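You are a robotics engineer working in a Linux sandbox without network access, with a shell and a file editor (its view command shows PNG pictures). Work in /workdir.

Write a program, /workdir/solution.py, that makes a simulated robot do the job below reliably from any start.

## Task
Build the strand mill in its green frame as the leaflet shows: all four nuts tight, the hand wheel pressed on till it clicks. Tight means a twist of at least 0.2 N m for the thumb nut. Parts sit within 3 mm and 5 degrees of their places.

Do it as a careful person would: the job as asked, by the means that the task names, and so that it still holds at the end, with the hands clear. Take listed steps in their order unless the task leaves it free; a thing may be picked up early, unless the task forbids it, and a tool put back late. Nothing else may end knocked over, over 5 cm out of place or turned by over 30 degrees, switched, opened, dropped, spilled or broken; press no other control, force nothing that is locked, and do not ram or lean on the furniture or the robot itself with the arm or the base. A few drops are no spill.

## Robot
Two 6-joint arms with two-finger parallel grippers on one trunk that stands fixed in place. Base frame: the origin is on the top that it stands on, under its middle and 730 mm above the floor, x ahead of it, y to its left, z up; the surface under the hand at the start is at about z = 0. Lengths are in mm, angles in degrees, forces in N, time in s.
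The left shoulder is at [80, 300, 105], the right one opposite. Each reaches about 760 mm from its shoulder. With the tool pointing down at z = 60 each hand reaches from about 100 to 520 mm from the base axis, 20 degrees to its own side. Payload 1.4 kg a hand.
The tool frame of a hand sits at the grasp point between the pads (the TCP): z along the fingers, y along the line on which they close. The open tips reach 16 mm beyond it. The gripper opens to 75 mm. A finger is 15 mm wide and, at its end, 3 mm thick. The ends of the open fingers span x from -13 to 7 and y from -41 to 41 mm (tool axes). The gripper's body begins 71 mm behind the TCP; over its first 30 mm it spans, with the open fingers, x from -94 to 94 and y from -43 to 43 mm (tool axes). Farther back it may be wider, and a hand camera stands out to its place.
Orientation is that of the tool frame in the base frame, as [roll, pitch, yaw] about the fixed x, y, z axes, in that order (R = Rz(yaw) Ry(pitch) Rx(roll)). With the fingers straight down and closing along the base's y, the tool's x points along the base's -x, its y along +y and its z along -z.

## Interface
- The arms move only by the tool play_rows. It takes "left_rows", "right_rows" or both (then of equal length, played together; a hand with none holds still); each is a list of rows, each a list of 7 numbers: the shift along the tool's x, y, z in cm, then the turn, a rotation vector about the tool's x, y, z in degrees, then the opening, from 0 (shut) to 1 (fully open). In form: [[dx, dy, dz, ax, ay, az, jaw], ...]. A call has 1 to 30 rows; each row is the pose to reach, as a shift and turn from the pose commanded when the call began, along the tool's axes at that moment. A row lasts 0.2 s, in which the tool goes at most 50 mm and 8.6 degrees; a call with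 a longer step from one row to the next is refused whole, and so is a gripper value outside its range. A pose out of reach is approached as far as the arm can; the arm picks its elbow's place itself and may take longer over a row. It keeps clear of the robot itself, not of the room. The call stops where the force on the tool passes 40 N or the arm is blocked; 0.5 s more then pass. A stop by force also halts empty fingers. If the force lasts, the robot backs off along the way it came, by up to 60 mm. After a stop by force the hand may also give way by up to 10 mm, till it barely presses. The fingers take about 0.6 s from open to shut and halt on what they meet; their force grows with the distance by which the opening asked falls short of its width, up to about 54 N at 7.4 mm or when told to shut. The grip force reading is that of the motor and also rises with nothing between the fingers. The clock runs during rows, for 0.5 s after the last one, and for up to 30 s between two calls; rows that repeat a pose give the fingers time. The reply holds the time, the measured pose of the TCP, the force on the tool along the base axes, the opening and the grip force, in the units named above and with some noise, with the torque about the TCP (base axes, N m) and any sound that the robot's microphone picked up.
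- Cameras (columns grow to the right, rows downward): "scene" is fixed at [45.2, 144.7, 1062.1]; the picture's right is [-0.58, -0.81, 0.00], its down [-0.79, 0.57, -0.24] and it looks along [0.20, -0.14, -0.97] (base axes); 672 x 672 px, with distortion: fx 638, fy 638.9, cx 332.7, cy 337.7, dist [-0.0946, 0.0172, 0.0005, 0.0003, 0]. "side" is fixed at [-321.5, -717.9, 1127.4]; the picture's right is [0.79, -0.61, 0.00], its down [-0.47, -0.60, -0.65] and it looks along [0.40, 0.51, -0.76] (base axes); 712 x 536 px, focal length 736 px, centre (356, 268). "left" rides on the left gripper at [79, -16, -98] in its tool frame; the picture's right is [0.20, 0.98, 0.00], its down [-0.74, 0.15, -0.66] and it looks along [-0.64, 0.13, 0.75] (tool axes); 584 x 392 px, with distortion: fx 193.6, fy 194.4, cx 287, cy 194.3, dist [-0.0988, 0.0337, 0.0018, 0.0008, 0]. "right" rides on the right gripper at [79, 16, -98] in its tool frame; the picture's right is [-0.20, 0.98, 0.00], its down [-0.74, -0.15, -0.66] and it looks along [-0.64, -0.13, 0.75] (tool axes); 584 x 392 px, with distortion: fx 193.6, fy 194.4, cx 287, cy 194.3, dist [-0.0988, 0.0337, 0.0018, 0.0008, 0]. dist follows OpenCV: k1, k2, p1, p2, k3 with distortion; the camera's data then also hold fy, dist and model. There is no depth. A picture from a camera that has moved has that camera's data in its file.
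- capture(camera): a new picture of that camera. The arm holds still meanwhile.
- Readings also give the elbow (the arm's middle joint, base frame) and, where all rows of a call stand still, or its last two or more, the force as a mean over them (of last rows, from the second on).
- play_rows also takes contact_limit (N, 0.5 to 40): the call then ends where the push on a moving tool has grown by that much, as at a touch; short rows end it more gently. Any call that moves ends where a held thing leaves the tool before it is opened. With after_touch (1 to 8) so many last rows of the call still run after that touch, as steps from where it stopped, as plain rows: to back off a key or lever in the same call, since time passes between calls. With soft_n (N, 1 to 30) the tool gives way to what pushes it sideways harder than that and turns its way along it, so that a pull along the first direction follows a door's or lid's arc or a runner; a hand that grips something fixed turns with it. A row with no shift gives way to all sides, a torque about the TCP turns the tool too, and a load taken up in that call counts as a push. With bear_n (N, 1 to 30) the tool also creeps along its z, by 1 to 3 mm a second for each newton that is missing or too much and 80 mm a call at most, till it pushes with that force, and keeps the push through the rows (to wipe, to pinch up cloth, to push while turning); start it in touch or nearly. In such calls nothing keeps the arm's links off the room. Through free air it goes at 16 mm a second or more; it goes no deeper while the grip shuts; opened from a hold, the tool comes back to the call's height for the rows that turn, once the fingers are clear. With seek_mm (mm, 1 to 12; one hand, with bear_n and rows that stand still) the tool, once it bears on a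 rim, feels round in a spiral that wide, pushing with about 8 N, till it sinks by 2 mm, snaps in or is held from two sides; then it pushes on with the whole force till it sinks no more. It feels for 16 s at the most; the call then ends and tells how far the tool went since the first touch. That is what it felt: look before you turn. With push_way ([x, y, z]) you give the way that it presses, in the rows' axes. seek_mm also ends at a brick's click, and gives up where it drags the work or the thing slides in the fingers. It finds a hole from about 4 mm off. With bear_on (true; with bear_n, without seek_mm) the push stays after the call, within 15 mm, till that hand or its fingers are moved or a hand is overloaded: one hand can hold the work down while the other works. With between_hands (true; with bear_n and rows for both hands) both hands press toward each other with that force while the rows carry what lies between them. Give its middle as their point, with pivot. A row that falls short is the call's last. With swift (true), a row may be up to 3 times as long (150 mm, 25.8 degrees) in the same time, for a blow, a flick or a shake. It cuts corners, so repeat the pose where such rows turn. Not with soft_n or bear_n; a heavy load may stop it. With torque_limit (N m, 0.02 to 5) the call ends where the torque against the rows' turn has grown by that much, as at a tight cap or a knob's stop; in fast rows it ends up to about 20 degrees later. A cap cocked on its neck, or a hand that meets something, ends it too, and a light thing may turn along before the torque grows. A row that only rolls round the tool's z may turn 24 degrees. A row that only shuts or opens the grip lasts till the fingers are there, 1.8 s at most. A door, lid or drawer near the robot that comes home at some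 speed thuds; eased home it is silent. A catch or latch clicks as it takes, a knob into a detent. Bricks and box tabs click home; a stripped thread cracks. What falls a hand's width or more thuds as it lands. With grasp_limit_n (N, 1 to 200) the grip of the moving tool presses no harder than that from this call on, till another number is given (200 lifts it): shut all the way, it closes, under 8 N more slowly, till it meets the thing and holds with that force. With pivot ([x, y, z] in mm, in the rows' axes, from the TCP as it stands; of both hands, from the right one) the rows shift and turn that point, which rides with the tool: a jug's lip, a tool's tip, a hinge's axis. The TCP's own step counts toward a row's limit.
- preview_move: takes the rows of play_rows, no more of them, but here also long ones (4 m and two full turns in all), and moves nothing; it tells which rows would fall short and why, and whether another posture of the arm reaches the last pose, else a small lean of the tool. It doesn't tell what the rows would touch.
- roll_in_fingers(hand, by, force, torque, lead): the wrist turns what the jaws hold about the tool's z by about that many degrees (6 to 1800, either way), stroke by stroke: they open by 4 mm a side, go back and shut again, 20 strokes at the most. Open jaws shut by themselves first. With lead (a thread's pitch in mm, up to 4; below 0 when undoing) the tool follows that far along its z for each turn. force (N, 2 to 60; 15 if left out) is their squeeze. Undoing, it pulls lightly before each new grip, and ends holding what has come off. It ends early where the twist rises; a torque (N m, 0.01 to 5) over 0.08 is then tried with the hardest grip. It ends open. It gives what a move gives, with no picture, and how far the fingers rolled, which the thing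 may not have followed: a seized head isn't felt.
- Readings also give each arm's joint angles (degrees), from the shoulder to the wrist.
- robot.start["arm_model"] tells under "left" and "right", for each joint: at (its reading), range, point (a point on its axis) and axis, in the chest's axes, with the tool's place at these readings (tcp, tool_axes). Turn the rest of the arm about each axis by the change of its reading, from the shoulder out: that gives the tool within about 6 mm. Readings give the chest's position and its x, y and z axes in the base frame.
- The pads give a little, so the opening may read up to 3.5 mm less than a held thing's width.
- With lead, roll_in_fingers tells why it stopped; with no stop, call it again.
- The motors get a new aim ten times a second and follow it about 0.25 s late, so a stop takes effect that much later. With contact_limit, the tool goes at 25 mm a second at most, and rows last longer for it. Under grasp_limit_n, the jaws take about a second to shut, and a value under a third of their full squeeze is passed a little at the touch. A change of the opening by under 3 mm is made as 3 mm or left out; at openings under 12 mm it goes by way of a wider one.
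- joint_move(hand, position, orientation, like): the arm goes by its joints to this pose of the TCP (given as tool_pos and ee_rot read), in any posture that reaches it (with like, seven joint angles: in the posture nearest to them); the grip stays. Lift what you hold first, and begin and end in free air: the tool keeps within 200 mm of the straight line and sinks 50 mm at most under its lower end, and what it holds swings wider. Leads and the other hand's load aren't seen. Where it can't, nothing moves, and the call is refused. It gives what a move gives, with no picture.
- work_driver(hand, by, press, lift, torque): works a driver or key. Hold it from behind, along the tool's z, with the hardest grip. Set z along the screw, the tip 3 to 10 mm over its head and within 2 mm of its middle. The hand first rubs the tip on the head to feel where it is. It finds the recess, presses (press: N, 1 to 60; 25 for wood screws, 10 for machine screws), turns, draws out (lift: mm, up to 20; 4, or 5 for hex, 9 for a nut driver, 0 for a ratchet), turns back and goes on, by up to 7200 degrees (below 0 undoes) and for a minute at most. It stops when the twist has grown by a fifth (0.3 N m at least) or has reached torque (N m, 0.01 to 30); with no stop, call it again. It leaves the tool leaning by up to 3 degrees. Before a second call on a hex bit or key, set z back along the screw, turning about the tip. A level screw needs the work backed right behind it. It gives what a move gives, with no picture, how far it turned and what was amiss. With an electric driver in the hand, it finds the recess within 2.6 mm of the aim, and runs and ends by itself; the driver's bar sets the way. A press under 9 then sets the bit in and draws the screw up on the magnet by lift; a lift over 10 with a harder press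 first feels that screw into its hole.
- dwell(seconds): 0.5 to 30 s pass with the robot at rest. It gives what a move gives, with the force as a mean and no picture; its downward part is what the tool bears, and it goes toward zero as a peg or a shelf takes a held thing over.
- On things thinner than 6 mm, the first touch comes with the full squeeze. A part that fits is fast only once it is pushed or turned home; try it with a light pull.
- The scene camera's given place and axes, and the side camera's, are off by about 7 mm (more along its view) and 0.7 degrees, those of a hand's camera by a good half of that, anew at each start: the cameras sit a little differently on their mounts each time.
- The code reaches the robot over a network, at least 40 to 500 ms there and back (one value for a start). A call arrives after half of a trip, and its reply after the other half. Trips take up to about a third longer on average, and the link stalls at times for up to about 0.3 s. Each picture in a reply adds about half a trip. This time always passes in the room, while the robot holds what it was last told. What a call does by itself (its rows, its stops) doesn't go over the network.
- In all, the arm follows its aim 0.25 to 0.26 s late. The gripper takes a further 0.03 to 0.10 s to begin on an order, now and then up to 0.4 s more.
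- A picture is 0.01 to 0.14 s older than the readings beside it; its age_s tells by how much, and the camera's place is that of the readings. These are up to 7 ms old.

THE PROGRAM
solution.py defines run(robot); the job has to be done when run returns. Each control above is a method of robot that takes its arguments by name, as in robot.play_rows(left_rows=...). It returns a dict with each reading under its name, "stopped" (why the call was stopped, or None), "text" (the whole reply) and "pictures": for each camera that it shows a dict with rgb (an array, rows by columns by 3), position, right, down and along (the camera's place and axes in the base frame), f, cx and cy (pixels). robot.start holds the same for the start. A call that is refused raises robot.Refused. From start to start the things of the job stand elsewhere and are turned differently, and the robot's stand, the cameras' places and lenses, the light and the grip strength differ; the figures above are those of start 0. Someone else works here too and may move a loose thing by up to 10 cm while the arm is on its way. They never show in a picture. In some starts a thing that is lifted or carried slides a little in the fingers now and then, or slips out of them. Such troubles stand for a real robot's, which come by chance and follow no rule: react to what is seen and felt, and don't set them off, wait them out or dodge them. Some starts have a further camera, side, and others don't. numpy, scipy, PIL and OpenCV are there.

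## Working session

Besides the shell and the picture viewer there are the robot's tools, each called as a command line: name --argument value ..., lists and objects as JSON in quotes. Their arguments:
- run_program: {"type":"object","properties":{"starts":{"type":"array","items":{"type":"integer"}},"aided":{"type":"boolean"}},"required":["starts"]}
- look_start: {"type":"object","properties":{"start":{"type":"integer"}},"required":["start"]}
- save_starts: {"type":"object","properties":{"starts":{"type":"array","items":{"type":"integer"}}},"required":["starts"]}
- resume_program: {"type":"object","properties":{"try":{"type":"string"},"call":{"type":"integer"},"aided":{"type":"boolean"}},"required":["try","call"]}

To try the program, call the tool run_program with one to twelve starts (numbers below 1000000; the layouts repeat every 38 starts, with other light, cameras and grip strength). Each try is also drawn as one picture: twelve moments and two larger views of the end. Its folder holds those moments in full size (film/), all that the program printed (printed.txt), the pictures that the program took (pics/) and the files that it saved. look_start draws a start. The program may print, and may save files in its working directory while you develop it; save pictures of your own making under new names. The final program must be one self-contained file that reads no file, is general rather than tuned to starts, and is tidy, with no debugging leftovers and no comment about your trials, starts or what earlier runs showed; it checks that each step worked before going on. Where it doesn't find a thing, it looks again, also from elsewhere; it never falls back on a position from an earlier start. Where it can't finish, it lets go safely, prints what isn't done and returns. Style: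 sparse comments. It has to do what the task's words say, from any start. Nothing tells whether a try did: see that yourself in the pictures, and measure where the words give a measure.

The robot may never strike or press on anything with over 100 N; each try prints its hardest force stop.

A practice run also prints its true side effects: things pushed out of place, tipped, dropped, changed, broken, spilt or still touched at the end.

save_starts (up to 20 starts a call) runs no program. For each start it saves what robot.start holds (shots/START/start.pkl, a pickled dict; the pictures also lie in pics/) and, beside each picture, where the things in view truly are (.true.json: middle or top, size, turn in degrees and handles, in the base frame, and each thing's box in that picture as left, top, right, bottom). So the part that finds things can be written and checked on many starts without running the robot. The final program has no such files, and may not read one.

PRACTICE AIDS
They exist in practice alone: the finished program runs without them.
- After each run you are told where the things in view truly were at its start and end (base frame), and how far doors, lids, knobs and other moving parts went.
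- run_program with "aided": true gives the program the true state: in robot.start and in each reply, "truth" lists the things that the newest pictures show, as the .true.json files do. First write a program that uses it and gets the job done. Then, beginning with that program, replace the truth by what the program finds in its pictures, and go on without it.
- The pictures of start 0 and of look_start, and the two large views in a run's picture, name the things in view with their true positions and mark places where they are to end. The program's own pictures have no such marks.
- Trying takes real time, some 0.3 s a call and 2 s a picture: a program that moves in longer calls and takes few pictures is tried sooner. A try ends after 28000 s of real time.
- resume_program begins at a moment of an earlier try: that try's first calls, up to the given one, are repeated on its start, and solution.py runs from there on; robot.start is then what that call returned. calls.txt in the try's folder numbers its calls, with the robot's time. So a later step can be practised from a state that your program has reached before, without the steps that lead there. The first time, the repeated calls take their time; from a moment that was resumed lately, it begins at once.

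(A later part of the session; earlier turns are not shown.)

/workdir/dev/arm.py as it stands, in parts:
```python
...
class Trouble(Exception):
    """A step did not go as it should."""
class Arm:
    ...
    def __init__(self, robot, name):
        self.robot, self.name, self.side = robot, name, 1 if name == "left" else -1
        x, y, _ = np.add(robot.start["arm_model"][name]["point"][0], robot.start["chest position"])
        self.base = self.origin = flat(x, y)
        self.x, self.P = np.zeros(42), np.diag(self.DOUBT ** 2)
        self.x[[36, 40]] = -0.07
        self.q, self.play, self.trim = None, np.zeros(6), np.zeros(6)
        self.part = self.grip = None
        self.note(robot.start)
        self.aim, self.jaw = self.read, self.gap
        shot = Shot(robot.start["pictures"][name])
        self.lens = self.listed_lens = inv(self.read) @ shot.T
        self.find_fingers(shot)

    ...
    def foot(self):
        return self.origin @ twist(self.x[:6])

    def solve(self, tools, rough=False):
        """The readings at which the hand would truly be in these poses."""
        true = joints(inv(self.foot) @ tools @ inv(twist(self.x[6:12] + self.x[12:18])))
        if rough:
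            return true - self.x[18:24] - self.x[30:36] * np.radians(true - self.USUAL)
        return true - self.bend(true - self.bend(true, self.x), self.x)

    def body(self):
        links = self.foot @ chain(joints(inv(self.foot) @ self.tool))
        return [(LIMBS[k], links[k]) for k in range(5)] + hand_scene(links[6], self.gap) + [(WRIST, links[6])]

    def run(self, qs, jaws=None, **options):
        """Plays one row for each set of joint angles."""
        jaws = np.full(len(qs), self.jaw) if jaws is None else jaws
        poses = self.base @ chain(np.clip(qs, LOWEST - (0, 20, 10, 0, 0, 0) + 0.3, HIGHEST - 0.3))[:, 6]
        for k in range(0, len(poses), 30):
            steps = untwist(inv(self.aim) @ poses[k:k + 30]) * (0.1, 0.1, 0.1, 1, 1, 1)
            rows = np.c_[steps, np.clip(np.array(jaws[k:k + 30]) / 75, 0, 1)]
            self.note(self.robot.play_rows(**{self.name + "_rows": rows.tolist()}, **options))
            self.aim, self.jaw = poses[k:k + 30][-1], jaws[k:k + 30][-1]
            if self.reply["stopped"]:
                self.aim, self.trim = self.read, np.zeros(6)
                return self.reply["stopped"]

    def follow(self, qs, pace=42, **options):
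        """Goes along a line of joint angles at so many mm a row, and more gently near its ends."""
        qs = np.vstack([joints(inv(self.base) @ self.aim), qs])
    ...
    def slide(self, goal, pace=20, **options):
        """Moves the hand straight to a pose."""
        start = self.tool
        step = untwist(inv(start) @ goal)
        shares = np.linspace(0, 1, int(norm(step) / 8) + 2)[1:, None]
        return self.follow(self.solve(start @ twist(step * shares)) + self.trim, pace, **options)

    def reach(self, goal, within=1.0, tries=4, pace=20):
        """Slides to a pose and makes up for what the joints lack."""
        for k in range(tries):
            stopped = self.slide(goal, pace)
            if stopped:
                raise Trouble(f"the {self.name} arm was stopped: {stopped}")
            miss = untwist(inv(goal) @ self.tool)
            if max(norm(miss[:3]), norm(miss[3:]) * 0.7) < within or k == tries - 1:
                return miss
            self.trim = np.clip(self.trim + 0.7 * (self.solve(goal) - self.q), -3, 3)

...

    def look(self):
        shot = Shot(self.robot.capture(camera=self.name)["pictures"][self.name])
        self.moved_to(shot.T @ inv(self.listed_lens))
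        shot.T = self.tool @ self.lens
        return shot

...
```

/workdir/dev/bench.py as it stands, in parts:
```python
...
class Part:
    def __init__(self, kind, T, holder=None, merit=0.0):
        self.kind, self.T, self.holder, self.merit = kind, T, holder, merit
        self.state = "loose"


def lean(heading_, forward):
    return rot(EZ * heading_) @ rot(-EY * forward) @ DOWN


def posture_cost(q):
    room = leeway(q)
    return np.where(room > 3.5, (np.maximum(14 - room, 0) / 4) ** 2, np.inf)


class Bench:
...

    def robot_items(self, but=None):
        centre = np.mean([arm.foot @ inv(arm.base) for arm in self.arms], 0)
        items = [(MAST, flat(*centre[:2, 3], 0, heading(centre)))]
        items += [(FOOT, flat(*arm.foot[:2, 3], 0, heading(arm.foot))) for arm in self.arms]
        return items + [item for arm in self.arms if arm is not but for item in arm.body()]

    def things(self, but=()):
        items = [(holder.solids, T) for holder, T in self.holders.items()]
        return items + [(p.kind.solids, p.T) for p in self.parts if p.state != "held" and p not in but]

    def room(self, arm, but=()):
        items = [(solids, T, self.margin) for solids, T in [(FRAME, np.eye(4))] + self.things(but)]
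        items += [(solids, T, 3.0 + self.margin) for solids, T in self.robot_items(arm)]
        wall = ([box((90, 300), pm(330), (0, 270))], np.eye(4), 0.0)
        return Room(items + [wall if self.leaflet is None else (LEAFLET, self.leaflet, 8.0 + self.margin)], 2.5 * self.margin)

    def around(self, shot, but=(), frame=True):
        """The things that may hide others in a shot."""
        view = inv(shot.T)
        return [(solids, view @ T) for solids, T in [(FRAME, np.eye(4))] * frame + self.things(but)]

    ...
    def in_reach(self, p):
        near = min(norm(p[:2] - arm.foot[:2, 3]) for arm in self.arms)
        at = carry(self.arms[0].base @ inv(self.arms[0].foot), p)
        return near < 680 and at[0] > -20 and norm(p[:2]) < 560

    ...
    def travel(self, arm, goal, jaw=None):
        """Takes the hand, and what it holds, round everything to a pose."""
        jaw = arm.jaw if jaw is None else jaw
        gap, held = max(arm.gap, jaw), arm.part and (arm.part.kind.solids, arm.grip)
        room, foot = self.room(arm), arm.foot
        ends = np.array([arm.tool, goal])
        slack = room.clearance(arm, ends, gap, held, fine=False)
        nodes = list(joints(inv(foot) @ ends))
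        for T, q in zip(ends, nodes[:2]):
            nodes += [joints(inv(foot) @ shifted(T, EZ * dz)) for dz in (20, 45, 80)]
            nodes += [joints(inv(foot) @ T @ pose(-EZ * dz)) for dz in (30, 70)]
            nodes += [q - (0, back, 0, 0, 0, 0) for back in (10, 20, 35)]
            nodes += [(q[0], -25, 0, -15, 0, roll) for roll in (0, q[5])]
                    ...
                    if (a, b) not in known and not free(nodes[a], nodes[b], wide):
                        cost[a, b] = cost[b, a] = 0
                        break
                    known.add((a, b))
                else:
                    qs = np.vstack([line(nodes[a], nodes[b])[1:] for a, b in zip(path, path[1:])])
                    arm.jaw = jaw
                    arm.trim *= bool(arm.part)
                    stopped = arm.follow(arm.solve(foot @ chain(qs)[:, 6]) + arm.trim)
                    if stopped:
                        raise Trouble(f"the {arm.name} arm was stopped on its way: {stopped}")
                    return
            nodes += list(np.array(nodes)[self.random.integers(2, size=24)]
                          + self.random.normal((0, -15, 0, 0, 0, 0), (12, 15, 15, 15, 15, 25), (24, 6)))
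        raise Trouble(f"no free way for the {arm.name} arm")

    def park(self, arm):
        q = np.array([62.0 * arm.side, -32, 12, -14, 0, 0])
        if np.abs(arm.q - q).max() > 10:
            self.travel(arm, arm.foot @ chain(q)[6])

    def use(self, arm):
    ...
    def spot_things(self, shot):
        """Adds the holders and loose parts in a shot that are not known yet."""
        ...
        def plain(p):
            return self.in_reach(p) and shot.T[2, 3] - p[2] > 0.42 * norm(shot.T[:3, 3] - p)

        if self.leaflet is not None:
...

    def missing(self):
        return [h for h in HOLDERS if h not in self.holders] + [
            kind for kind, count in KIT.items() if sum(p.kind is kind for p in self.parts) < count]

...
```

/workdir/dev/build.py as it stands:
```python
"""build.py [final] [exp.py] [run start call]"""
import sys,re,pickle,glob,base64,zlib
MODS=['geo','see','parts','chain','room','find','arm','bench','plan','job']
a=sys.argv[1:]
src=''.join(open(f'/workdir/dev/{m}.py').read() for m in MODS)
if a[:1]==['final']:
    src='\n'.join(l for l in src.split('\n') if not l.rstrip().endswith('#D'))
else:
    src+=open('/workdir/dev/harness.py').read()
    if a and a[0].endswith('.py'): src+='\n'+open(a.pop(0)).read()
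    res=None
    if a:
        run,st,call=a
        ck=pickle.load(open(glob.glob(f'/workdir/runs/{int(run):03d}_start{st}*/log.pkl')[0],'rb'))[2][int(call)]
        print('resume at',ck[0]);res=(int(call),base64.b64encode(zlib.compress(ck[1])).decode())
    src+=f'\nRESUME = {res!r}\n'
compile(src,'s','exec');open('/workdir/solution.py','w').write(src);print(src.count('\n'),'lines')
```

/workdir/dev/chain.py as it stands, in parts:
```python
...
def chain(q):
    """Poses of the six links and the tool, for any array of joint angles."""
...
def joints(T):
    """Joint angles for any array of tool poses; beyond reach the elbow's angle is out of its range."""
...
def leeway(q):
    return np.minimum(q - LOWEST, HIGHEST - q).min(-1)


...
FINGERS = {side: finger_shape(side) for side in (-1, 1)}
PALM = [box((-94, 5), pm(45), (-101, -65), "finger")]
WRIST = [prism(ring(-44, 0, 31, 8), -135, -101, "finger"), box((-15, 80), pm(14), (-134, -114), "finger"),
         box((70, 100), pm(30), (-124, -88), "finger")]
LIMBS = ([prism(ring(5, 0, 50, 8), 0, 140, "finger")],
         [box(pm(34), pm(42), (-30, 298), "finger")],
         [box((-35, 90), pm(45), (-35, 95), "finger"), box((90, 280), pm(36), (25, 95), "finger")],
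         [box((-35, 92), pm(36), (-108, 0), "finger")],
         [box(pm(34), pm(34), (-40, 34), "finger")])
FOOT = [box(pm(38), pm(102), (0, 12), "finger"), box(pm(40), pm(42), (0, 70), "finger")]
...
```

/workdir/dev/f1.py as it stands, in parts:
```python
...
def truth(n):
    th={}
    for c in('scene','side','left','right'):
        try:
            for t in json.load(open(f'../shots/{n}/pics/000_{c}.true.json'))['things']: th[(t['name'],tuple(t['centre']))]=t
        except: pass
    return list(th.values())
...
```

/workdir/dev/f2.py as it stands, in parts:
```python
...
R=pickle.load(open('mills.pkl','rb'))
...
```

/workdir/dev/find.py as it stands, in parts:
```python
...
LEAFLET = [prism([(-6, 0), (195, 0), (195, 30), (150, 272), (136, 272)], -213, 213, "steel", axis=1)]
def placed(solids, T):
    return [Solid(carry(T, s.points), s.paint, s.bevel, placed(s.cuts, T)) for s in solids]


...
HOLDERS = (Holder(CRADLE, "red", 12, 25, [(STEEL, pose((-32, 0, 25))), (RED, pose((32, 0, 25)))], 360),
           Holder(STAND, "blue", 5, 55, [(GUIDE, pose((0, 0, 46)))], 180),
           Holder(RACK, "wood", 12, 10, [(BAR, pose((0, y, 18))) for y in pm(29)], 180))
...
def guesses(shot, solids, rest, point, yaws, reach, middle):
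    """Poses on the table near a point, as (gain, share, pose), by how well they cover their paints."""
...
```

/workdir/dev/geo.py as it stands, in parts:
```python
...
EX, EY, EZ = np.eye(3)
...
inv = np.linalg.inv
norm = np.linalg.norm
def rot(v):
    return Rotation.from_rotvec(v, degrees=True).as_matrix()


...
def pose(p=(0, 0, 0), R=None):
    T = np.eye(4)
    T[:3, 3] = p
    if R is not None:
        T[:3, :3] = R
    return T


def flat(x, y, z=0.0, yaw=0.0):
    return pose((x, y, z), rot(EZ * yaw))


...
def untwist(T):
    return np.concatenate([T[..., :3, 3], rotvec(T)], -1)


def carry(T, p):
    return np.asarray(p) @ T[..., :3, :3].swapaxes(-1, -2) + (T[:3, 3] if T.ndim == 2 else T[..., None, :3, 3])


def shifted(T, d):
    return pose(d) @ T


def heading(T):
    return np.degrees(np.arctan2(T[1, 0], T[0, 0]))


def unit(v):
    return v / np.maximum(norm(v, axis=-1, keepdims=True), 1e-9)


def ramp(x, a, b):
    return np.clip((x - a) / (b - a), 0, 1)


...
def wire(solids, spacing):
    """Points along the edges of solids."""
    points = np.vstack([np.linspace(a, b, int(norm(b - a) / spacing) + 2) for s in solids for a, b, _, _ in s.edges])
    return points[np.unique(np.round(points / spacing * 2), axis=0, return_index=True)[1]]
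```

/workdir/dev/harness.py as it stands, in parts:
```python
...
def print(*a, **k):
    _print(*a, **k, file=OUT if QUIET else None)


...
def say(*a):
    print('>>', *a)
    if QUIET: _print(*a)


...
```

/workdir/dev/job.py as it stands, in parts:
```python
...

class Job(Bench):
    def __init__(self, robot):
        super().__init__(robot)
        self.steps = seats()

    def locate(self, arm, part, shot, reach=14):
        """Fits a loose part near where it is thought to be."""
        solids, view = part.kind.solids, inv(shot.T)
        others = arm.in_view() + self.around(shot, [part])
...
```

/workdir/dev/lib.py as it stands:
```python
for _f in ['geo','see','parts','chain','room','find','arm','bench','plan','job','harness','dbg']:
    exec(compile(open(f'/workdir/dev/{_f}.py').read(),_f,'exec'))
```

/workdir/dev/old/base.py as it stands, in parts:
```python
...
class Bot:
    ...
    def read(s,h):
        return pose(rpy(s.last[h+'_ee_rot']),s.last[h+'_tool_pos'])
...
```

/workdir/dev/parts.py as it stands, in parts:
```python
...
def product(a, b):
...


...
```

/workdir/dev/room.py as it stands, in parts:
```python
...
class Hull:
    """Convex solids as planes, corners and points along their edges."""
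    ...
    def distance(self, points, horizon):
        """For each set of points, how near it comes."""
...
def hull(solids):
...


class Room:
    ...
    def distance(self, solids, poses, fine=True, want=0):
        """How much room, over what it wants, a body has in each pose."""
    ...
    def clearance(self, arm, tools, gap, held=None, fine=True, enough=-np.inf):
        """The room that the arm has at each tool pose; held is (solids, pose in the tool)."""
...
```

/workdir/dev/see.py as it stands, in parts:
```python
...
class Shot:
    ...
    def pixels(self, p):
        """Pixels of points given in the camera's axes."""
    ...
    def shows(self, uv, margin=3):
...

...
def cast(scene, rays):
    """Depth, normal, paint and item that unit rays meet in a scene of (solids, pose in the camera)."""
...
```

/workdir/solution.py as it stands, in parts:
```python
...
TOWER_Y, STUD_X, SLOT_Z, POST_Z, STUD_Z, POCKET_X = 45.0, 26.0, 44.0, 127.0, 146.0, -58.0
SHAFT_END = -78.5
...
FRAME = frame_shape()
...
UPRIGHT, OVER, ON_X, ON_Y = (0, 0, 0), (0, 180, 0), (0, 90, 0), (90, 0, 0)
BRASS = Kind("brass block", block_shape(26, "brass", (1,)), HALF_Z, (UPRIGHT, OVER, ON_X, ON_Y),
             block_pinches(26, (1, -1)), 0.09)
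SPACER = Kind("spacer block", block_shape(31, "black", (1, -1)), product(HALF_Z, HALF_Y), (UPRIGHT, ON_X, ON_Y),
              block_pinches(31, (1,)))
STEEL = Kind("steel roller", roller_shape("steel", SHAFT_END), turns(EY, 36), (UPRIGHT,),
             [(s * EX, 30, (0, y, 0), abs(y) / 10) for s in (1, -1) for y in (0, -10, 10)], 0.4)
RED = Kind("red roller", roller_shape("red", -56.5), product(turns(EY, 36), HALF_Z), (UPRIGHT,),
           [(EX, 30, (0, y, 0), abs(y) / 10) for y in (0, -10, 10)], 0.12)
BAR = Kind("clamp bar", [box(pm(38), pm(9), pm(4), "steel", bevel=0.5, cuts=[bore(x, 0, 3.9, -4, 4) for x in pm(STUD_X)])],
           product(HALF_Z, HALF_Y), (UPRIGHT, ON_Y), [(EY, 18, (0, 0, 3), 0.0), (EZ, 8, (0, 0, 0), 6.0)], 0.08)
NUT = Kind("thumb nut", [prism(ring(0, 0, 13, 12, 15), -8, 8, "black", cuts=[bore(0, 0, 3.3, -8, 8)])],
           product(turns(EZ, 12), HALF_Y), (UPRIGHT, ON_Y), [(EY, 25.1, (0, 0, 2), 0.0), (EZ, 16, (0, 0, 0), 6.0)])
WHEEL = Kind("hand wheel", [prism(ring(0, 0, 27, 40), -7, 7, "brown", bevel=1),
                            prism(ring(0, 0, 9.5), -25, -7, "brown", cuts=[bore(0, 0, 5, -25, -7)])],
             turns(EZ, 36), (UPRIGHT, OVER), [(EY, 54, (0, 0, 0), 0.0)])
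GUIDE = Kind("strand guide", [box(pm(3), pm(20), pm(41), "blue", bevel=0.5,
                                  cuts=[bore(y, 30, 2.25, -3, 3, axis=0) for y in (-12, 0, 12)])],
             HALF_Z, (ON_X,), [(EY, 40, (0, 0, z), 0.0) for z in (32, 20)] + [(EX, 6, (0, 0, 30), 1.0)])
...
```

```bash
cd /workdir/dev; python3 - <<'E'
s=open('arm.py').read()
s=s.replace('''    def body(self):
        links = self.foot @ chain(joints(inv(self.foot) @ self.tool))
''','''    def body(self, parked=False):
        links = self.foot @ chain(self.parked if parked else joints(inv(self.foot) @ self.tool))
''').replace('''        self.part = self.grip = None
''','''        self.part = self.grip = self.width = None
        self.parked = np.array([62.0 * self.side, -32, 12, -14, 0, 0])
''')
s=s.replace('''                self.aim, self.trim = self.read, np.zeros(6)
                return self.reply["stopped"]
''','''                self.aim, self.trim = self.read, np.zeros(6)
                if "torque_limit" not in options and "contact_limit" not in options:
                    raise Trouble(f"the {self.name} arm was stopped: {self.reply['stopped']}")
                return self.reply["stopped"]
''').replace('''            stopped = self.slide(goal, pace)
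            if stopped:
                raise Trouble(f"the {self.name} arm was stopped: {stopped}")
''','''            self.slide(goal, pace)
''').replace('''    def look(self):''','''    def holds(self):
        return self.part is not None and self.gap > self.width - 4.5

    def look(self):''')
open('arm.py','w').write(s)

s=open('bench.py').read()
s=s.replace('''    def robot_items(self, but=None):''','''    def robot_items(self, but=None, parked=False):''').replace("for item in arm.body()]","for item in arm.body(parked)]")
s=s.replace("self.robot_items(arm)]\n        wall","self.robot_items(arm, parked=not now)]\n        wall").replace("def room(self, arm, but=()):\n",'def room(self, arm, but=(), now=False):\n        """What an arm has to keep clear of: now, or with the other arm parked."""\n')
s=s.replace("room, foot = self.room(arm), arm.foot","room, foot = self.room(arm, now=True), arm.foot")
s=s.replace('''                    stopped = arm.follow(arm.solve(foot @ chain(qs)[:, 6]) + arm.trim)
                    if stopped:
                        raise Trouble(f"the {arm.name} arm was stopped on its way: {stopped}")
                    return
''','''                    return arm.follow(arm.solve(foot @ chain(qs)[:, 6]) + arm.trim)
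''')
s=s.replace('''        q = np.array([62.0 * arm.side, -32, 12, -14, 0, 0])
        if np.abs(arm.q - q).max() > 10:
            self.travel(arm, arm.foot @ chain(q)[6])
''','''        if np.abs(arm.q - arm.parked).max() > 10:
            self.travel(arm, arm.foot @ chain(arm.parked)[6])
''')
s=s.replace('''        self.state = "loose"
''','''        self.state, self.seen_by = "loose", None
''')
s=s.replace('''    def missing(self):''','''    def in_plain_view(self, shot, part):
        points = carry(inv(shot.T) @ part.T, part.kind.corners[::max(1, len(part.kind.corners) // 12)] * 0.8)
        uv = shot.pixels(points)
        if points[:, 2].min() < 30 or norm(points[0]) > 2 * shot.focal[0] or not shot.shows(uv, 10).all():
            return False
        screens = self.around(shot, [part]) + [(LEAFLET, inv(shot.T) @ self.leaflet)] * (self.leaflet is not None)
        column, row = uv.astype(int).T
        return ((cast(screens, unit(points))[0] > norm(points, axis=1)) & ~shot.hidden[row, column]).mean() > 0.85

    def review(self, shot):
        """Brings the loose parts that a shot shows up to date."""
        for part in list(self.parts):
            if part.state == "loose" and not part.holder and part.kind.paint != "steel" and self.in_plain_view(shot, part):
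                rest = pose(EZ * part.T[2, 3], part.T[:3, :3])
                _, share, T = next(guesses(shot, part.kind.solids, rest, part.T[:3, 3], [0], 14, np.zeros(3)))
                if share > 0.12:
                    part.T = T
                else:
                    self.parts.remove(part)
                    say('gone', part.kind.name, part.T[:3, 3], '%.2f' % share, self.robot.n)  #D
        self.spot_things(shot)

    def missing(self):''')
s=s.replace('''            return self.in_reach(p) and shot.T[2, 3] - p[2] > 0.42 * norm(shot.T[:3, 3] - p)
''','''            far = norm(shot.T[:3, 3] - p)
            return self.in_reach(p) and shot.T[2, 3] - p[2] > 0.42 * far and far < 2.4 * shot.focal[0]
''').replace("and norm(p[:2]) < 560","and norm(p[:2]) < 540")
open('bench.py','w').write(s)
E
cat > plan.py <<'E'

# ---------------------------------------------------------------- choosing how to take a part

LIFT = 32.0


class Seat:
    """Where a part belongs. Distances count back against the way in: where the part meets the seat's mouth,
    where it is clear of the frame, and from where it may slide home alone."""

    def __init__(self, name, kind, T, mouth, clear, fall=0.0, way=-EZ):
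        self.name, self.kind, self.T, self.mouth, self.clear, self.fall, self.way = name, kind, T, mouth, clear, fall, way
        self.part = None

    def out(self, T, distance):
        return shifted(T, -self.way * distance)


def seats():
    """The leaflet's steps in order, each a list of places to fill."""
    towers = (("left", TOWER_Y), ("right", -TOWER_Y))
    return [
        [Seat(f"lower {n} brass block", BRASS, pose((0, y, 58.3)), 83, 99, 24) for n, y in towers],
        [Seat("steel roller", STEEL, pose((0, 0, 71)), 15, 86, 6)],
        [Seat(f"{n} spacer block", SPACER, pose((0, y, 86.8)), 57, 73, 12) for n, y in towers],
        [Seat("red roller", RED, pose((0, 0, 102)), 15, 56, 3)],
        [Seat(f"upper {n} brass block", BRASS, pose((0, y, 115.3), rot(OVER)), 26, 42, 9) for n, y in towers],
        [Seat(f"{n} clamp bar", BAR, pose((0, y, 132.3)), 19, 33, 6) for n, y in towers],
        [Seat(f"{m} {n} thumb nut", NUT, pose((x, y, 144.3)), 11, 27) for m, x in (("back", STUD_X), ("front", -STUD_X))
         for n, y in towers],
        [Seat("hand wheel", WHEEL, pose((0, SHAFT_END - 11, 71), rot((90, 0, 0))), 14, 30, way=EY)],
        [Seat("strand guide", GUIDE, pose((POCKET_X, 0, 52.2)), 21, 36, 6)]]


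def tightness(room):
    return np.where(room > 1.2, np.maximum(8 - room, 0) ** 2 / 7, np.inf)


def opening(width):
    return min(75.0, width + 16)


class Ends:
    """The grasps of a part at one end of a move: costs by posture at once, and by room as they are asked for."""

    def __init__(self, arm, room, kind, T, seat=None):
        self.arm, self.room, self.kind, self.seat = arm, room, kind, seat
        self.grasps, self.widths, self.extra = (inv(arm.grip)[None], [arm.width], 0) if arm.part else (
            kind.grasps, kind.widths, kind.costs)
        self.poses = T @ kind.same
        self.tools = self.poses[:, None] @ self.grasps
        down, ahead = -self.tools[..., 2, 2], -self.tools[..., 2, 0]
        self.costs = np.where(down > 0.2, (np.degrees(np.arccos(np.clip(down, -1, 1))) / 28) ** 2, np.inf)
        self.costs += 8 * ramp(ahead, -0.1, -0.7)
        way, marks = (seat.way, (0, seat.mouth + 4, seat.clear)) if seat else (-EZ, (0, LIFT))
        tools = self.tools[down > 0.2]
        self.costs[down > 0.2] += np.max([posture_cost(arm.solve(shifted(tools, -way * d), rough=True)) for d in marks], 0)
        self.checked, self.falls = np.zeros(self.costs.shape, bool), np.zeros(self.costs.shape)

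    def check(self, k, g):
        T, width, seat = self.tools[k, g], self.widths[g], self.seat
        self.checked[k, g] = True
        if not seat:
            tools = np.array([shifted(T, EZ * z) for z in (1.5, 15, LIFT)])
            self.costs[k, g] += tightness(self.room.clearance(self.arm, tools, opening(width) - 4, enough=1.2).min())
            return
        heights = np.r_[np.arange(0, seat.fall + 1, 3), np.linspace(seat.fall, seat.clear, 5)[1:]]
        tools = np.array([seat.out(T, d) for d in heights])
        enough = np.where(heights >= seat.fall, 1.2, -np.inf)
        rooms = np.minimum.accumulate(self.room.clearance(self.arm, tools, width + 6, enough=enough)[::-1])[::-1]
        costs = (tightness(rooms) + heights / 3)[heights <= seat.fall]
        self.costs[k, g] += costs.min()
        self.falls[k, g] = heights[costs.argmin()]


class Move:
    """The cheapest grasp that suits both ends; grasp is the hand's pose in the part, T the part's at the far end."""

    def __init__(self, part=None, pick=None, put=None, budget=np.inf):
        self.cost, self.part = np.inf, part
        ends = [end for end in (put, pick) if end]
        while ends:
            total = sum(end.costs.min(0) for end in ends) + put.extra
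            g = total.argmin()
            if not total[g] < budget:
                break
            ways = [end.costs[:, g].argmin() for end in ends]
            unchecked = [(end, k) for end, k in zip(ends, ways) if not end.checked[k, g]]
            if unchecked:
                unchecked[0][0].check(unchecked[0][1], g)
                continue
            same = part.kind.same[ways[1]] if pick else np.eye(4)
            self.cost, self.arm, self.seat, self.width = total[g], put.arm, put.seat, put.widths[g]
            self.grasp, self.T, self.fall = same @ put.grasps[g], put.poses[ways[0]] @ inv(same), put.falls[ways[0], g]
            break

    def __lt__(self, other):
        return self.cost < other.cost


class Planner(Bench):
    def stations(self, part, arms, count=4):
        """Free places on the table that suit these arms."""
        spots = carry(self.arms[0].origin @ inv(self.arms[0].base), np.mgrid[130:431:25, -400:401:25, 12:13].reshape(3, -1).T)
        items = [(FRAME, np.eye(4))] + self.things([part]) + self.robot_items(parked=True)
        items += [(LEAFLET, self.leaflet)] * (self.leaflet is not None)
        free = np.min([hull(solids).distance(carry(inv(T), spots)[:, None], 200) for solids, T in items], 0)
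        free -= norm(part.kind.corners, axis=1).max()
        cost = np.where(free > 14, (np.maximum(70 - free, 0) / 25) ** 2, np.inf) + 6 * ramp(norm(spots, axis=1), 190, 110)
        cost += sum(((norm(spots[:, :2] - arm.foot[:2, 3], axis=1) - 290) / 70) ** 2 for arm in arms)
        chosen = []
        for k in np.argsort(cost)[:np.isfinite(cost).sum()]:
            if len(chosen) < count and all(norm(spots[k] - p) > 60 for p in chosen):
                chosen.append(spots[k])
        return chosen

    def direct(self, parts, empty, arms):
        """The best move of one of the parts straight into one of the empty seats."""
        best = Move()
        for part, arm in itertools.product(parts, arms):
            room = self.room(arm, [part])
            pick = None if arm.part else Ends(arm, room, part.kind, part.T)
            for seat in empty:
                best = min(best, Move(part, pick, Ends(arm, room, part.kind, seat.T, seat), best.cost))
        return best

    def relay(self, part, empty, budget=np.inf, onward=True):
        """The best move to a place on the table from which the part can go on to a seat (or at least lies anew)."""
        kind, best = part.kind, Move()
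        rooms = {arm: self.room(arm, [part]) for arm in self.arms}
        firsts = [arm for arm in self.arms if arm.part is part] or self.arms
        picks = {arm: None if arm.part else Ends(arm, rooms[arm], kind, part.T) for arm in firsts}
        puts = {arm: [Ends(arm, rooms[arm], kind, seat.T, seat) for seat in empty] for arm in self.arms if onward}
        options = []
        for first, second in itertools.product(firsts, self.arms):
            if picks[first] and not np.isfinite(picks[first].costs).any():
                continue
            for spot, rest in itertools.product(self.stations(part, {first, second}), kind.rests):
                turned = np.abs((part.T @ kind.same)[:, 2, :3] @ rest[2, :3] - 1).min() > 0.3
                for yaw in range(0, 1 if kind is WHEEL else 360, 30):
                    T = flat(*spot[:2], 0, yaw) @ rest
                    down = Ends(first, rooms[first], kind, T)
                    up = down if second is first else Ends(second, rooms[second], kind, T)
                    bound = (down.costs.min(0) + (picks[first].costs.min(0) if picks[first] else 0) + down.extra).min()
                    extra = 12.0 * (turned if onward else not turned)
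                    rest_bound = min((up.costs.min(0) + put.costs.min(0) + up.extra).min() for put in puts[second]) if onward else 0
                    options.append((bound + rest_bound + extra, rest_bound + extra, extra, first, second, down, up))
        for bound, later, extra, first, second, down, up in sorted(options, key=lambda o: o[0]):
            if not bound < min(budget, best.cost) - 1:
                break
            move = Move(part, picks[first], down, min(budget, best.cost) - later)
            if move.cost < np.inf:
                move.cost += extra
                if onward:
                    move.cost += min(Move(part, up, put, min(budget, best.cost) - move.cost) for put in puts[second]).cost
                best = min(best, move)
        return best

    def plan(self, parts, empty):
        best = self.direct(parts, empty, self.arms)
        for part in parts:
            if best.cost > 24:
                move = self.relay(part, empty, best.cost - 12)
                move.cost += 12
                best = min(best, move)
        if best.cost == np.inf:
            best = min(self.relay(part, empty, onward=False) for part in parts)
        return best
E
sed -i 's/^class Job(Bench)/class Job(Planner)/' job.py
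cat > p1.py <<'E'
exec(open('/workdir/dev/lib.py').read())
import f2,io,contextlib
class FakeRobot: pass
KN={'brass':BRASS,'spacer':SPACER,'steel':STEEL,'red':RED,'clamp':BAR,'nut':NUT,'wheel':WHEEL,'guide':GUIDE}
def truthM(th):
    g=[t for t in th if 'guide' in t['name']][0]
    return flat(*g['centre'][:2],0,g['yaw']+90)@flat(0,320)
def true_parts(th,Mt):
    out=[]
    for x in th:
        k=[v for n,v in KN.items() if n in x['name']]
        if not k:continue
        k=k[0];c=carry(inv(Mt),np.array(x['centre']));yaw=x['yaw']+90-heading(Mt)
        if k in(STEEL,RED):T=pose((c[0],335,25))
        elif k is WHEEL:T=flat(c[0],c[1],25)
        else:T=flat(*c,yaw)@pose(R=rot(OVER if x['tilt']>120 else UPRIGHT))
        out.append(Part(k,T))
    return out
def fake(n):
    r=FakeRobot();r.start=pickle.load(open(f'../shots/{n}/start.pkl','rb'))
    with contextlib.redirect_stdout(io.StringIO()):b=Job(r)
    th=f2.truth(n);Mt=truthM(th);b.margin=0
    for a in b.arms:a.origin=inv(Mt)@a.base;a.q=a.parked
    b.parts=true_parts(th,Mt);b.leaflet=f2.R[n][2] if n!=6 else flat(160,0)
    b.holders={HOLDERS[0]:flat(-50,335),HOLDERS[1]:flat(0,-320),HOLDERS[2]:flat(30,-185)}
    return b
if __name__=='__main__':
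  for n in map(int,sys.argv[1:]) if sys.argv[1:] else f2.R:
    b=fake(n);o=[];t=time.time()
    for step in b.steps:
        for _ in range(10):
            empty=[s for s in step if not s.part]
            if not empty:break
            parts=[p for p in b.parts if p.state=='loose' and p.kind is step[0].kind]
            if not parts:o.append('none');break
            m=b.plan(parts,empty)
            if m.cost==np.inf:o.append(step[0].kind.name[:3]+':----');break
            o.append('%s%s:%s%.0f'%('' if m.seat else '>',m.part.kind.name[:3],m.arm.name[0].upper(),m.cost)+('/%d'%m.fall if m.fall else ''))
            m.part.T=m.T
            if m.seat:m.seat.part=m.part;m.part.state='placed'
    print(n,*o,'%.0fs'%(time.time()-t),flush=True)
E
(timeout 550 python3 p1.py 1 2 4 9 20 & timeout 550 python3 p1.py 15 19 3 27 6; wait)
```

```text
1 bra:L9/21 >bra:L21 bra:R9/21 ste:L6/3 spa:R3/3 >spa:L15 spa:L3/3 red:L1 bra:L5/9 bra:L6/9 cla:R7/6 cla:R9 thu:L5 thu:L5 thu:R5 thu:R6 han:R11 str:R4 9s
15 bra:L8/9 >bra:L25 bra:L8/21 >ste:L18 ste:L6/6 spa:R8/6 >spa:L27 spa:L2/3 red:L1 bra:L3/6 >bra:L16 bra:L4/6 cla:L6/6 cla:L7/6 thu:L4 thu:L5 thu:L5 thu:R13 han:R11 str:L4 15s
2 bra:R10/21 >bra:L23 bra:R8/21 ste:L6/6 spa:R3/3 spa:R6/6 red:L1 bra:R3/6 bra:R5/9 cla:R6/6 cla:R7/6 thu:R4 thu:R5 thu:R5 thu:R5 han:R11 str:R4 11s
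4 bra:L8/21 bra:R11/18 >ste:L18 ste:L6/6 spa:L2/3 spa:L3/3 red:L1 bra:L3/6 bra:L5/9 cla:L6/6 cla:L7/6 thu:L4 thu:L7 thu:R8 thu:R8 han:R11 str:R4 7s
19 bra:L8/21 >bra:L26 bra:L9/21 >ste:L18 ste:L6/6 spa:L2/3 >spa:R22 spa:L3/3 red:L1 bra:L3/6 bra:L6/6 cla:L6/6 cla:L7/6 thu:L4 thu:L5 thu:L5 thu:L7 han:R11 str:R4 17s
3 bra:L8/21 bra:L11/18 ste:L6/3 spa:L2/3 spa:L3/3 red:L2 bra:L3/6 bra:L5/9 cla:L6/6 cla:L7/6 thu:L4 thu:L5 thu:L5 thu:L8 han:R11 str:L4 4s
9 bra:L8/21 bra:L9/21 >ste:L18 ste:L6/6 spa:L2/3 >spa:L16 spa:L3/3 red:L1 bra:L3/6 bra:L5/9 cla:L6/6 cla:L7/6 thu:L4 thu:L5 thu:L5 thu:L5 han:R11 str:R4 10s
27 bra:L8/21 bra:L9/21 ste:L6/3 spa:L2/3 spa:L5/3 red:L2 bra:L3/6 bra:L5/9 cla:L6/6 cla:L7/6 thu:L4 thu:L5 thu:L5 thu:L8 han:R11 str:L4 4s
20 bra:R9/21 >bra:L50 bra:L12 ste:L6/6 spa:R3/3 spa:L5/3 red:L1 bra:L6/9 bra:---- cla:R4 cla:R7/6 thu:R4 thu:R5 thu:R5 thu:R5 han:R11 str:R4 17s
6 bra:L9/21 >bra:L23 bra:L9/21 >ste:L18 ste:L6/6 spa:L3/3 none red:L1 bra:L3/6 >bra:L23 bra:L5/9 cla:L6/6 cla:L7/6 thu:L4 thu:L5 thu:L5 thu:L5 han:R11 str:R4 15s
```

```bash
cd /workdir/dev; (timeout 570 python3 p1.py 0 5 7 8 10 11 12 13 14 17 18 21 22 23 > /tmp/pa & timeout 570 python3 p1.py 24 25 26 28 29 30 31 32 33 34 35 36 37 54 > /tmp/pb; wait); cat /tmp/pa /tmp/pb | python3 -c "
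import sys,re
for l in sys.stdin:
    w=l.split();print(w[0],[x for x in w[1:-1] if not re.search(r':[LR](\d|1[0-4])(/|$)',x)],end='; ')
"; python3 - <<'E'
exec(open('/workdir/dev/p1.py').read().split("if __name__")[0])
b=fake(20);p=min(b.parts,key=lambda p:norm(p.T[:2,3]-(78,27)));print(p.T[:3,3],heading(p.T),b.leaflet[:2,3],heading(b.leaflet))
for a in b.arms:
    room=b.room(a,[p]);E=Ends(a,room,BRASS,p.T);o=[]
    for k,g in zip(*np.nonzero(np.isfinite(E.costs))):
        T=E.tools[k,g];tools=np.array([shifted(T,EZ*z) for z in(1.5,15,LIFT)]);links=a.foot@chain(joints(inv(a.foot)@tools))
        d=[room.distance(s,P,True,w).min() for s,P,w in [(PALM,tools,3),(WRIST,tools,6),(LIMBS[3],links[:,3],10)]+[(FINGERS[s],tools@pose(EY*s*(opening(E.widths[g])-4)/2),0) for s in(-1,1)]]
        o.append((min(d),np.array(d),T[:3,2],T[:3,0],E.widths[g],a.solve(T)))
    for x in sorted(o,key=lambda x:-x[0])[:3]:print(a.name,*x[1:])
E
```

```text
0 []; 5 []; 7 ['>bra:L25']; 8 ['>bra:L21']; 10 []; 11 ['>bra:L28']; 12 ['>bra:L17']; 13 ['>bra:L24', '>thu:R24']; 14 ['>ste:L22']; 17 []; 18 ['>spa:R21']; 21 ['>bra:L21', '>ste:L25', 'spa:----']; 22 ['>ste:L18']; 23 ['ste:----', '>spa:L21']; 24 []; 25 ['>bra:L22', '>ste:L18', 'thu:----']; 26 ['>bra:L28']; 28 []; 29 ['>bra:L21']; 30 ['spa:L18/3']; 31 ['>bra:R25']; 32 []; 33 ['>ste:L21', '>spa:L19', 'spa:----']; 34 []; 35 ['>bra:L20', '>spa:R22']; 36 ['>bra:L23']; 37 []; 54 []; [78. 27. 13.] 4.0 [170.  68.] 6.000000000000001
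left [-8.07 10.09  7.88 -5.62  6.49] [ 0.02 -0.26 -0.97] [-0.07  0.96 -0.26] 29.0 [-45.57  55.41 -44.48 -22.46  -9.66 -39.45]
left [-8.77  7.09 18.66 -1.31  5.38] [ 0.05 -0.71 -0.71] [-0.05  0.71 -0.71] 29.0 [-37.9   33.22   2.77 -69.73 -31.76 -38.24]
left [-8.77  1.8   9.92 -3.94  5.43] [ 0.04 -0.61 -0.79] [-0.06  0.79 -0.61] 29.0 [-39.89  36.52  -6.16 -58.37 -26.02 -39.52]
right [-2.5  10.67 13.71  3.03  7.9 ] [ 0. -0. -1.] [-0.07  1.   -0.  ] 29.0 [  28.45   32.35   -3.75  -28.6    -0.   -114.45]
right [-2.5   8.13  7.07  2.8   7.12] [-0.01  0.13 -0.99] [-0.07  0.99  0.13] 29.0 [  25.47   30.15    1.44  -34.35    6.98 -111.64]
right [-2.5   6.89 -2.04  2.55  6.47] [-0.02  0.26 -0.97] [-0.07  0.96  0.26] 29.0 [  22.52   28.81    5.99  -39.67   14.21 -109.13]
```

```bash
cd /workdir/dev; cat > p2.py <<'E'
exec(open('/workdir/dev/p1.py').read().split("if __name__")[0])
def why(b,p):
  for a in b.arms:
    room=b.room(a,[p]);E=Ends(a,room,p.kind,p.T);o=[];idx=list(zip(*np.nonzero(np.isfinite(E.costs))))
    for k,g in idx[::max(1,len(idx)//150)]:
        T=E.tools[k,g];tools=np.array([shifted(T,EZ*z) for z in(1.5,15,LIFT)]);links=a.foot@chain(joints(inv(a.foot)@tools))
        d=[room.distance(s,P,True,w).min() for s,P,w in [(PALM,tools,3),(WRIST,tools,6),(LIMBS[3],links[:,3],10)]+[(FINGERS[s],tools@pose(EY*s*(opening(E.widths[g])-4)/2),0) for s in(-1,1)]]
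        d.append(room.clearance(a,tools,opening(E.widths[g])-4).min())
        o.append((min(d),np.array(d).round(),T[:3,2].round(1),E.widths[g],a.solve(T).round()))
    for x in sorted(o,key=lambda x:-x[0])[:1]:print('  ',a.name,len(idx),*x[1:])
for n,kind in((21,SPACER),(23,STEEL),(25,NUT),(33,SPACER)):
    b=fake(n)
    for p in b.parts:
        if p.kind is kind:
            step=[s for s in b.steps if s[0].kind is kind][0];b2=b.parts
            if kind is NUT: b.parts=[q for q in b2 if q.kind in(NUT,WHEEL,GUIDE)]
            if b.plan([p],step).cost==np.inf:
                print(n,kind.name,p.T[:3,3],round(heading(p.T)),'base',carry(b.arms[0].base@inv(b.arms[0].origin),p.T[:3,3]),'leaf',b.leaflet[:2,3],[(q.kind.name[:5],(q.T[:2,3]-p.T[:2,3]).round()) for q in b.parts if q is not p and norm(q.T[:2,3]-p.T[:2,3])<70]);why(b,p)
            b.parts=b2
E
timeout 500 python3 p2.py
```

```text
21 spacer block [-131.  119.   16.] 109 base [154. 279.  16.] leaf [164.  46.] []
   left 189 [13. 24. -2. 14. 22. -9.] [-0.   0.1 -1. ] 18.8 [-36. -25.  56. -25.   4. -35.]
   right 48 [-7.  8. 23. 20. 14. -7.] [-0.2  0.6 -0.8] 18.8 [ 77.  53. -38. -48.  19.  26.]
23 steel roller [-82. 335.  25.] 0 base [253. 445.  25.] leaf [168. -48.] [('red r', array([64.,  0.]))]
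   left 1330 [24. 24. 24. 14. 14. 14.] [ 0.  0. -1.] 30 [ 43.   2.  34. -36.  -0.  47.]
   right 14 [-23.   8.  -5.  -4.  18. -23.] [ 0.7  0.7 -0.2] 30 [  80.   83.  -56. -100.  -32. -113.]
25 thumb nut [74. 33.  8.] 133 base [409. 143.   8.] leaf [150. -34.] []
   left 225 [5. 1. 1. 4. 5. 1.] [ 0. -0. -1.] 25.1 [-27.  37. -10. -27.  -0. -20.]
   right 66 [-1. -1.  6.  2.  1. -1.] [-0.2  0.7 -0.7] 25.1 [ 44.  52. -30. -49.  38.  50.]
25 thumb nut [-216. -326.    8.] -112 base [ 119. -216.    8.] leaf [150. -34.] []
   left 111 [24. -2. 24.  3. -2. -2.] [-0.4 -0.3 -0.9] 25.1 [-70.  47. -16. -41. -28. 111.]
   right 252 [16. 24. 24.  3.  3. -2.] [-0.4  0.1 -0.9] 25.1 [ 15.  -9.  56. -29.  13. -35.]
33 spacer block [-177.  197.   16.] -31 base [158. 307.  16.] leaf [168. -44.] [('space', array([55.,  9.]))]
   left 156 [16. 24. 24.  3. 11. -8.] [ 0. -0. -1.] 29.0 [ 20. -31.  60. -29.  -0.  39.]
   right 10 [-19.  -9. -30.   8. -22. -30.] [ 0.4  0.6 -0.7] 29.0 [ 85.  53. -31. -64. -18. -19.]
```

```bash
cd /workdir/dev; cat > x2.py <<'E'
def experiment(job):
    arm=job.arms[0];rng=np.random.default_rng(1);out=[]
    arm.follow([(0,-10,30,-30,0,0)])
    while len(out)<160:
        b=rng.uniform(-50,50);r=rng.uniform(70,135)
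        T=pose(carry(flat(0,0,0,b),(r,0,rng.uniform(18,45))),rot(rng.normal(0,(14,14,0)))@lean(b+rng.uniform(-112,112),0))
        q=joints(T)
        if leeway(q)<3:continue
        mid=chain((b,-10,40,-35,0,q[5]))[6]
        rows=[list(untwist(inv(arm.aim)@arm.base@X)*(.1,.1,.1,1,1,1))+[.5] for X in(mid,T)]
        r=job.robot.preview_move(left_rows=rows)
        out.append((q,r['text']))
    pickle.dump(out,open('prev.pkl','wb'))
E
python3 build.py x2.py
```

```text
1647 lines
```

run_program --starts '[0]' --aided true

```text
start 0: the program ran to its end; ended at 10 s after 161 calls; force stops 0; side effects: none; picture: runs/012_start0/film.png
truly, at the start (base frame, mm): brass bearing block middle [187.0, 70.0, 13.0], turned -85.0 degrees; black spacer block middle [121.0, 129.0, 16.0], turned -109.0 degrees; brass bearing block middle [382.0, 41.0, 13.0], turned -79.0 degrees; brass bearing block middle [121.0, 46.0, 13.0], turned 6.0 degrees; black spacer block middle [95.0, -152.0, 16.0], turned 145.0 degrees; brass bearing block middle [285.0, 135.0, 13.0], turned -94.0 degrees; steel roller middle [253.0, 234.0, 25.0], turned 0.0 degrees; red rubber roller middle [317.0, 245.0, 25.0], turned 0.0 degrees; clamp bar middle [365.0, -246.0, 18.0], turned -90.0 degrees; clamp bar middle [365.0, -304.0, 18.0], turned -90.0 degrees; blue strand guide middle [335.0, -410.0, 46.0], turned -90.0 degrees; thumb nut middle [493.0, -278.0, 8.0], turned 157.0 degrees; thumb nut middle [406.0, -181.0, 8.0], turned -20.0 degrees; thumb nut middle [241.0, 37.0, 8.0], turned 27.0 degrees; thumb nut middle [132.0, -243.0, 8.0], turned 78.0 degrees; wooden hand wheel middle [228.0, -381.0, 16.0], turned -35.0 degrees
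truly, at the end (base frame, mm): brass bearing block middle [187.0, 70.0, 13.0], turned -85.0 degrees; black spacer block middle [121.0, 129.0, 16.0], turned -109.0 degrees; brass bearing block middle [382.0, 41.0, 13.0], turned -79.0 degrees; brass bearing block middle [121.0, 46.0, 13.0], turned 6.0 degrees; black spacer block middle [95.0, -152.0, 16.0], turned 145.0 degrees; brass bearing block middle [285.0, 135.0, 13.0], turned -94.0 degrees; steel roller middle [253.0, 234.0, 25.0], turned 0.0 degrees; red rubber roller middle [317.0, 245.0, 25.0], turned 0.0 degrees; clamp bar middle [365.0, -246.0, 18.0], turned -90.0 degrees; clamp bar middle [365.0, -304.0, 18.0], turned -90.0 degrees; blue strand guide middle [335.0, -410.0, 46.0], turned -90.0 degrees; thumb nut middle [493.0, -278.0, 8.0], turned 157.0 degrees; thumb nut middle [406.0, -181.0, 8.0], turned -20.0 degrees; thumb nut middle [241.0, 37.0, 8.0], turned 27.0 degrees; thumb nut middle [132.0, -243.0, 8.0], turned 78.0 degrees; wooden hand wheel middle [228.0, -381.0, 16.0], turned -35.0 degrees
calls 161 cpu 0
```

```bash
cd /workdir/dev; python3 - <<'E'
exec(open('/workdir/dev/lib.py').read())
import collections,re
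o=pickle.load(open('../runs/012_start0/prev.pkl','rb'))
for t,c in collections.Counter(re.sub(r'[-\d.]+','#',t) for q,t in o).most_common(5):print(c,t[:330])
res=[]
for q,t in o:
    L=chain(q);T=L[6];d=[]
    for S in(PALM,WRIST,[*FINGERS[1],*FINGERS[-1]]):
        pts=carry(T,wire(S,8))
        d+=[hull(LIMBS[0]).distance(carry(inv(L[0]),pts)[None],40)[0],hull(LIMBS[1]).distance(carry(inv(L[1]),pts)[None],40)[0]]
    res.append((np.array(d),'short' in t and 'no row' not in t.lower(),q,t))
res.sort(key=lambda r:r[0].min())
print(''.join('X' if r[1] else '.' for r in res));print([round(float(r[0].min())) for r in res[::8]])
E
```

```text
62 left hand would fall short: row # (row #: the arm would meet the robot's body; short by # mm and # degrees; no clear posture reaches the last pose from here; it does with the tool turned by [#, #, #] degrees about the base axes)
52 every row is in reach
46 left hand would fall short: row # (row #: the arm would meet the robot's body; short by # mm and # degrees; no clear posture reaches the last pose from here)
XXXXXXX.XXXXXXXXXXXXX.X.XXXXXXXXXXXXXXXXXXXXXXXXXX.X.X.XXXXXXX..X.XXXXXXXXXX.X.X.XXXXXXX.XXXXX.X.X..X.XXX.X.XXXX.....X..XX..XXXXX.XX....XX..X.XX.X..............
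[-40, -34, -32, -29, -26, -23, -19, -17, -14, -12, -8, -7, -5, -2, 2, 4, 10, 14, 25, 30]
```

```bash
cd /workdir/dev; python3 - <<'E'
exec(open('/workdir/dev/lib.py').read())
import collections,re
o=pickle.load(open('../runs/012_start0/prev.pkl','rb'))
y=np.array(['short' in t for q,t in o]);print(collections.Counter(re.findall(r'row \d',t)[0] for q,t in o if 'short' in t))
F=[];names=[]
bodies={'palm':PALM,'j6':WRIST[:1],'stick':WRIST[1:2],'cam':WRIST[2:],'fing':placed(FINGERS[1],pose(EY*19))+placed(FINGERS[-1],pose(-EY*19)),'l3':LIMBS[3],'l4':LIMBS[4]}
W={k:wire(S,8) for k,S in bodies.items()}
obs={'plate':FOOT[:1],'fbox':FOOT[1:],'l0':LIMBS[0],'l1':LIMBS[1]};H={k:Hull(v) for k,v in obs.items()}
for q,t in o:
    L=chain(q);f={}
    for b,w in W.items():
        p=carry(L[3] if b=='l3' else L[4] if b=='l4' else L[6],w)
        for k,h in H.items():
            f[b+'-'+k]=h.distance(carry(inv(L[0]) if k=='l0' else inv(L[1]) if k=='l1' else np.eye(4),p)[None],150)[0]
    for j in range(6):f['q%d'%j]=q[j];f['-q%d'%j]=-q[j]
    f['r']=norm(L[6,:2,3])
    F.append(list(f.values()));names=list(f)
F=np.array(F);left=y.copy()
for it in range(5):
    best=[]
    for j,n in enumerate(names):
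        s=np.sort(F[~y,j])
        for k in (0,1,2):best.append(((left&(F[:,j]<s[k])).sum()-3*k,n,s[k],k,j))
    best.sort(reverse=True);print([(b[0],b[1],round(b[2]),b[3]) for b in best[:6]]);left&=~(F[:,best[0][4]]<best[0][2]);print(left.sum())
ok=sorted([(norm(chain(q)[6,:2,3]),q) for q,t in o if 'short' not in t],key=lambda x:x[0])
for r,q in ok[:10]:print(round(r),q.round(),chain(q)[6,2,3].round())
print([t[:230] for q,t in o if 'turned by' in t][:3])
E
```

```text
Counter({'row 2': 108})
[(np.int64(70), 'j6-l1', 55, 2), (np.int64(70), 'fing-l1', 11, 1), (np.int64(68), 'j6-l0', 46, 2), (np.int64(67), 'l3-l1', 64, 2), (np.int64(67), 'j6-l1', 50, 1), (np.int64(67), 'fing-l1', 12, 2)]
32
[(np.int64(9), 'stick-l0', 9, 2), (np.int64(9), 'cam-l0', -11, 2), (np.int64(6), 'cam-l1', -25, 2), (np.int64(5), 'stick-l1', -8, 1), (np.int64(5), 'stick-l0', 4, 1), (np.int64(5), 'cam-l1', -30, 1)]
17
[(np.int64(3), 'fing-fbox', 19, 0), (np.int64(2), 'r', 96, 1), (np.int64(2), 'fing-plate', 15, 0), (np.int64(2), 'fing-l1', 11, 1), (np.int64(2), 'fing-l1', 6, 0), (np.int64(2), '-q0', -57, 0)]
14
[(np.int64(1), 'q5', -83, 0), (np.int64(1), 'palm-l0', 15, 0), (np.int64(1), 'palm-fbox', 26, 0), (np.int64(1), 'j6-fbox', 50, 0), (np.int64(1), 'fing-l1', 11, 1), (np.int64(1), 'fing-l1', 6, 0)]
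13
[(np.int64(1), 'palm-l0', 15, 0), (np.int64(1), 'palm-fbox', 26, 0), (np.int64(1), 'j6-fbox', 50, 0), (np.int64(1), 'fing-l1', 11, 1), (np.int64(1), 'fing-l1', 6, 0), (np.int64(1), '-q0', -57, 0)]
12
75 [ 14.  21.  41. -10. -20. -40.] 43.0
96 [-14. -11.  54. -30.  -7.  11.] 18.0
98 [ -9.  -6.  49. -22.  -7.  18.] 37.0
98 [ 47.  -1.  48. -20. -15.  15.] 42.0
100 [ 36.   6.  43. -11.   8.  78.] 33.0
100 [ 31. -10.  52. -25.  -9. -50.] 22.0
101 [ -8. -19.  53. -25. -13.  11.] 42.0
106 [ -2. -21.  53. -28.  -0.  24.] 35.0
107 [-26.   7.  40. -17.  -9.  -6.] 43.0
108 [  1.  -6.  47. -13.   5.  91.] 36.0
["left hand would fall short: row 2 (row 2: the arm would meet the robot's body; short by 9.0 mm and 2.0 degrees; no clear posture reaches the last pose from here; it does with the tool turned by [-12.0, 8.0, 2.0] degrees about the ", "left hand would fall short: row 2 (row 2: the arm would meet the robot's body; short by 25.0 mm and 5.0 degrees; no clear posture reaches the last pose from here; it does with the tool turned by [-17.0, 24.0, -5.0] degrees about t", "left hand would fall short: row 2 (row 2: the arm would meet the robot's body; short by 6.0 mm and 1.0 degrees; no clear posture reaches the last pose from here; it does with the tool turned by [-15.0, 2.0, 1.0] degrees about the "]
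```

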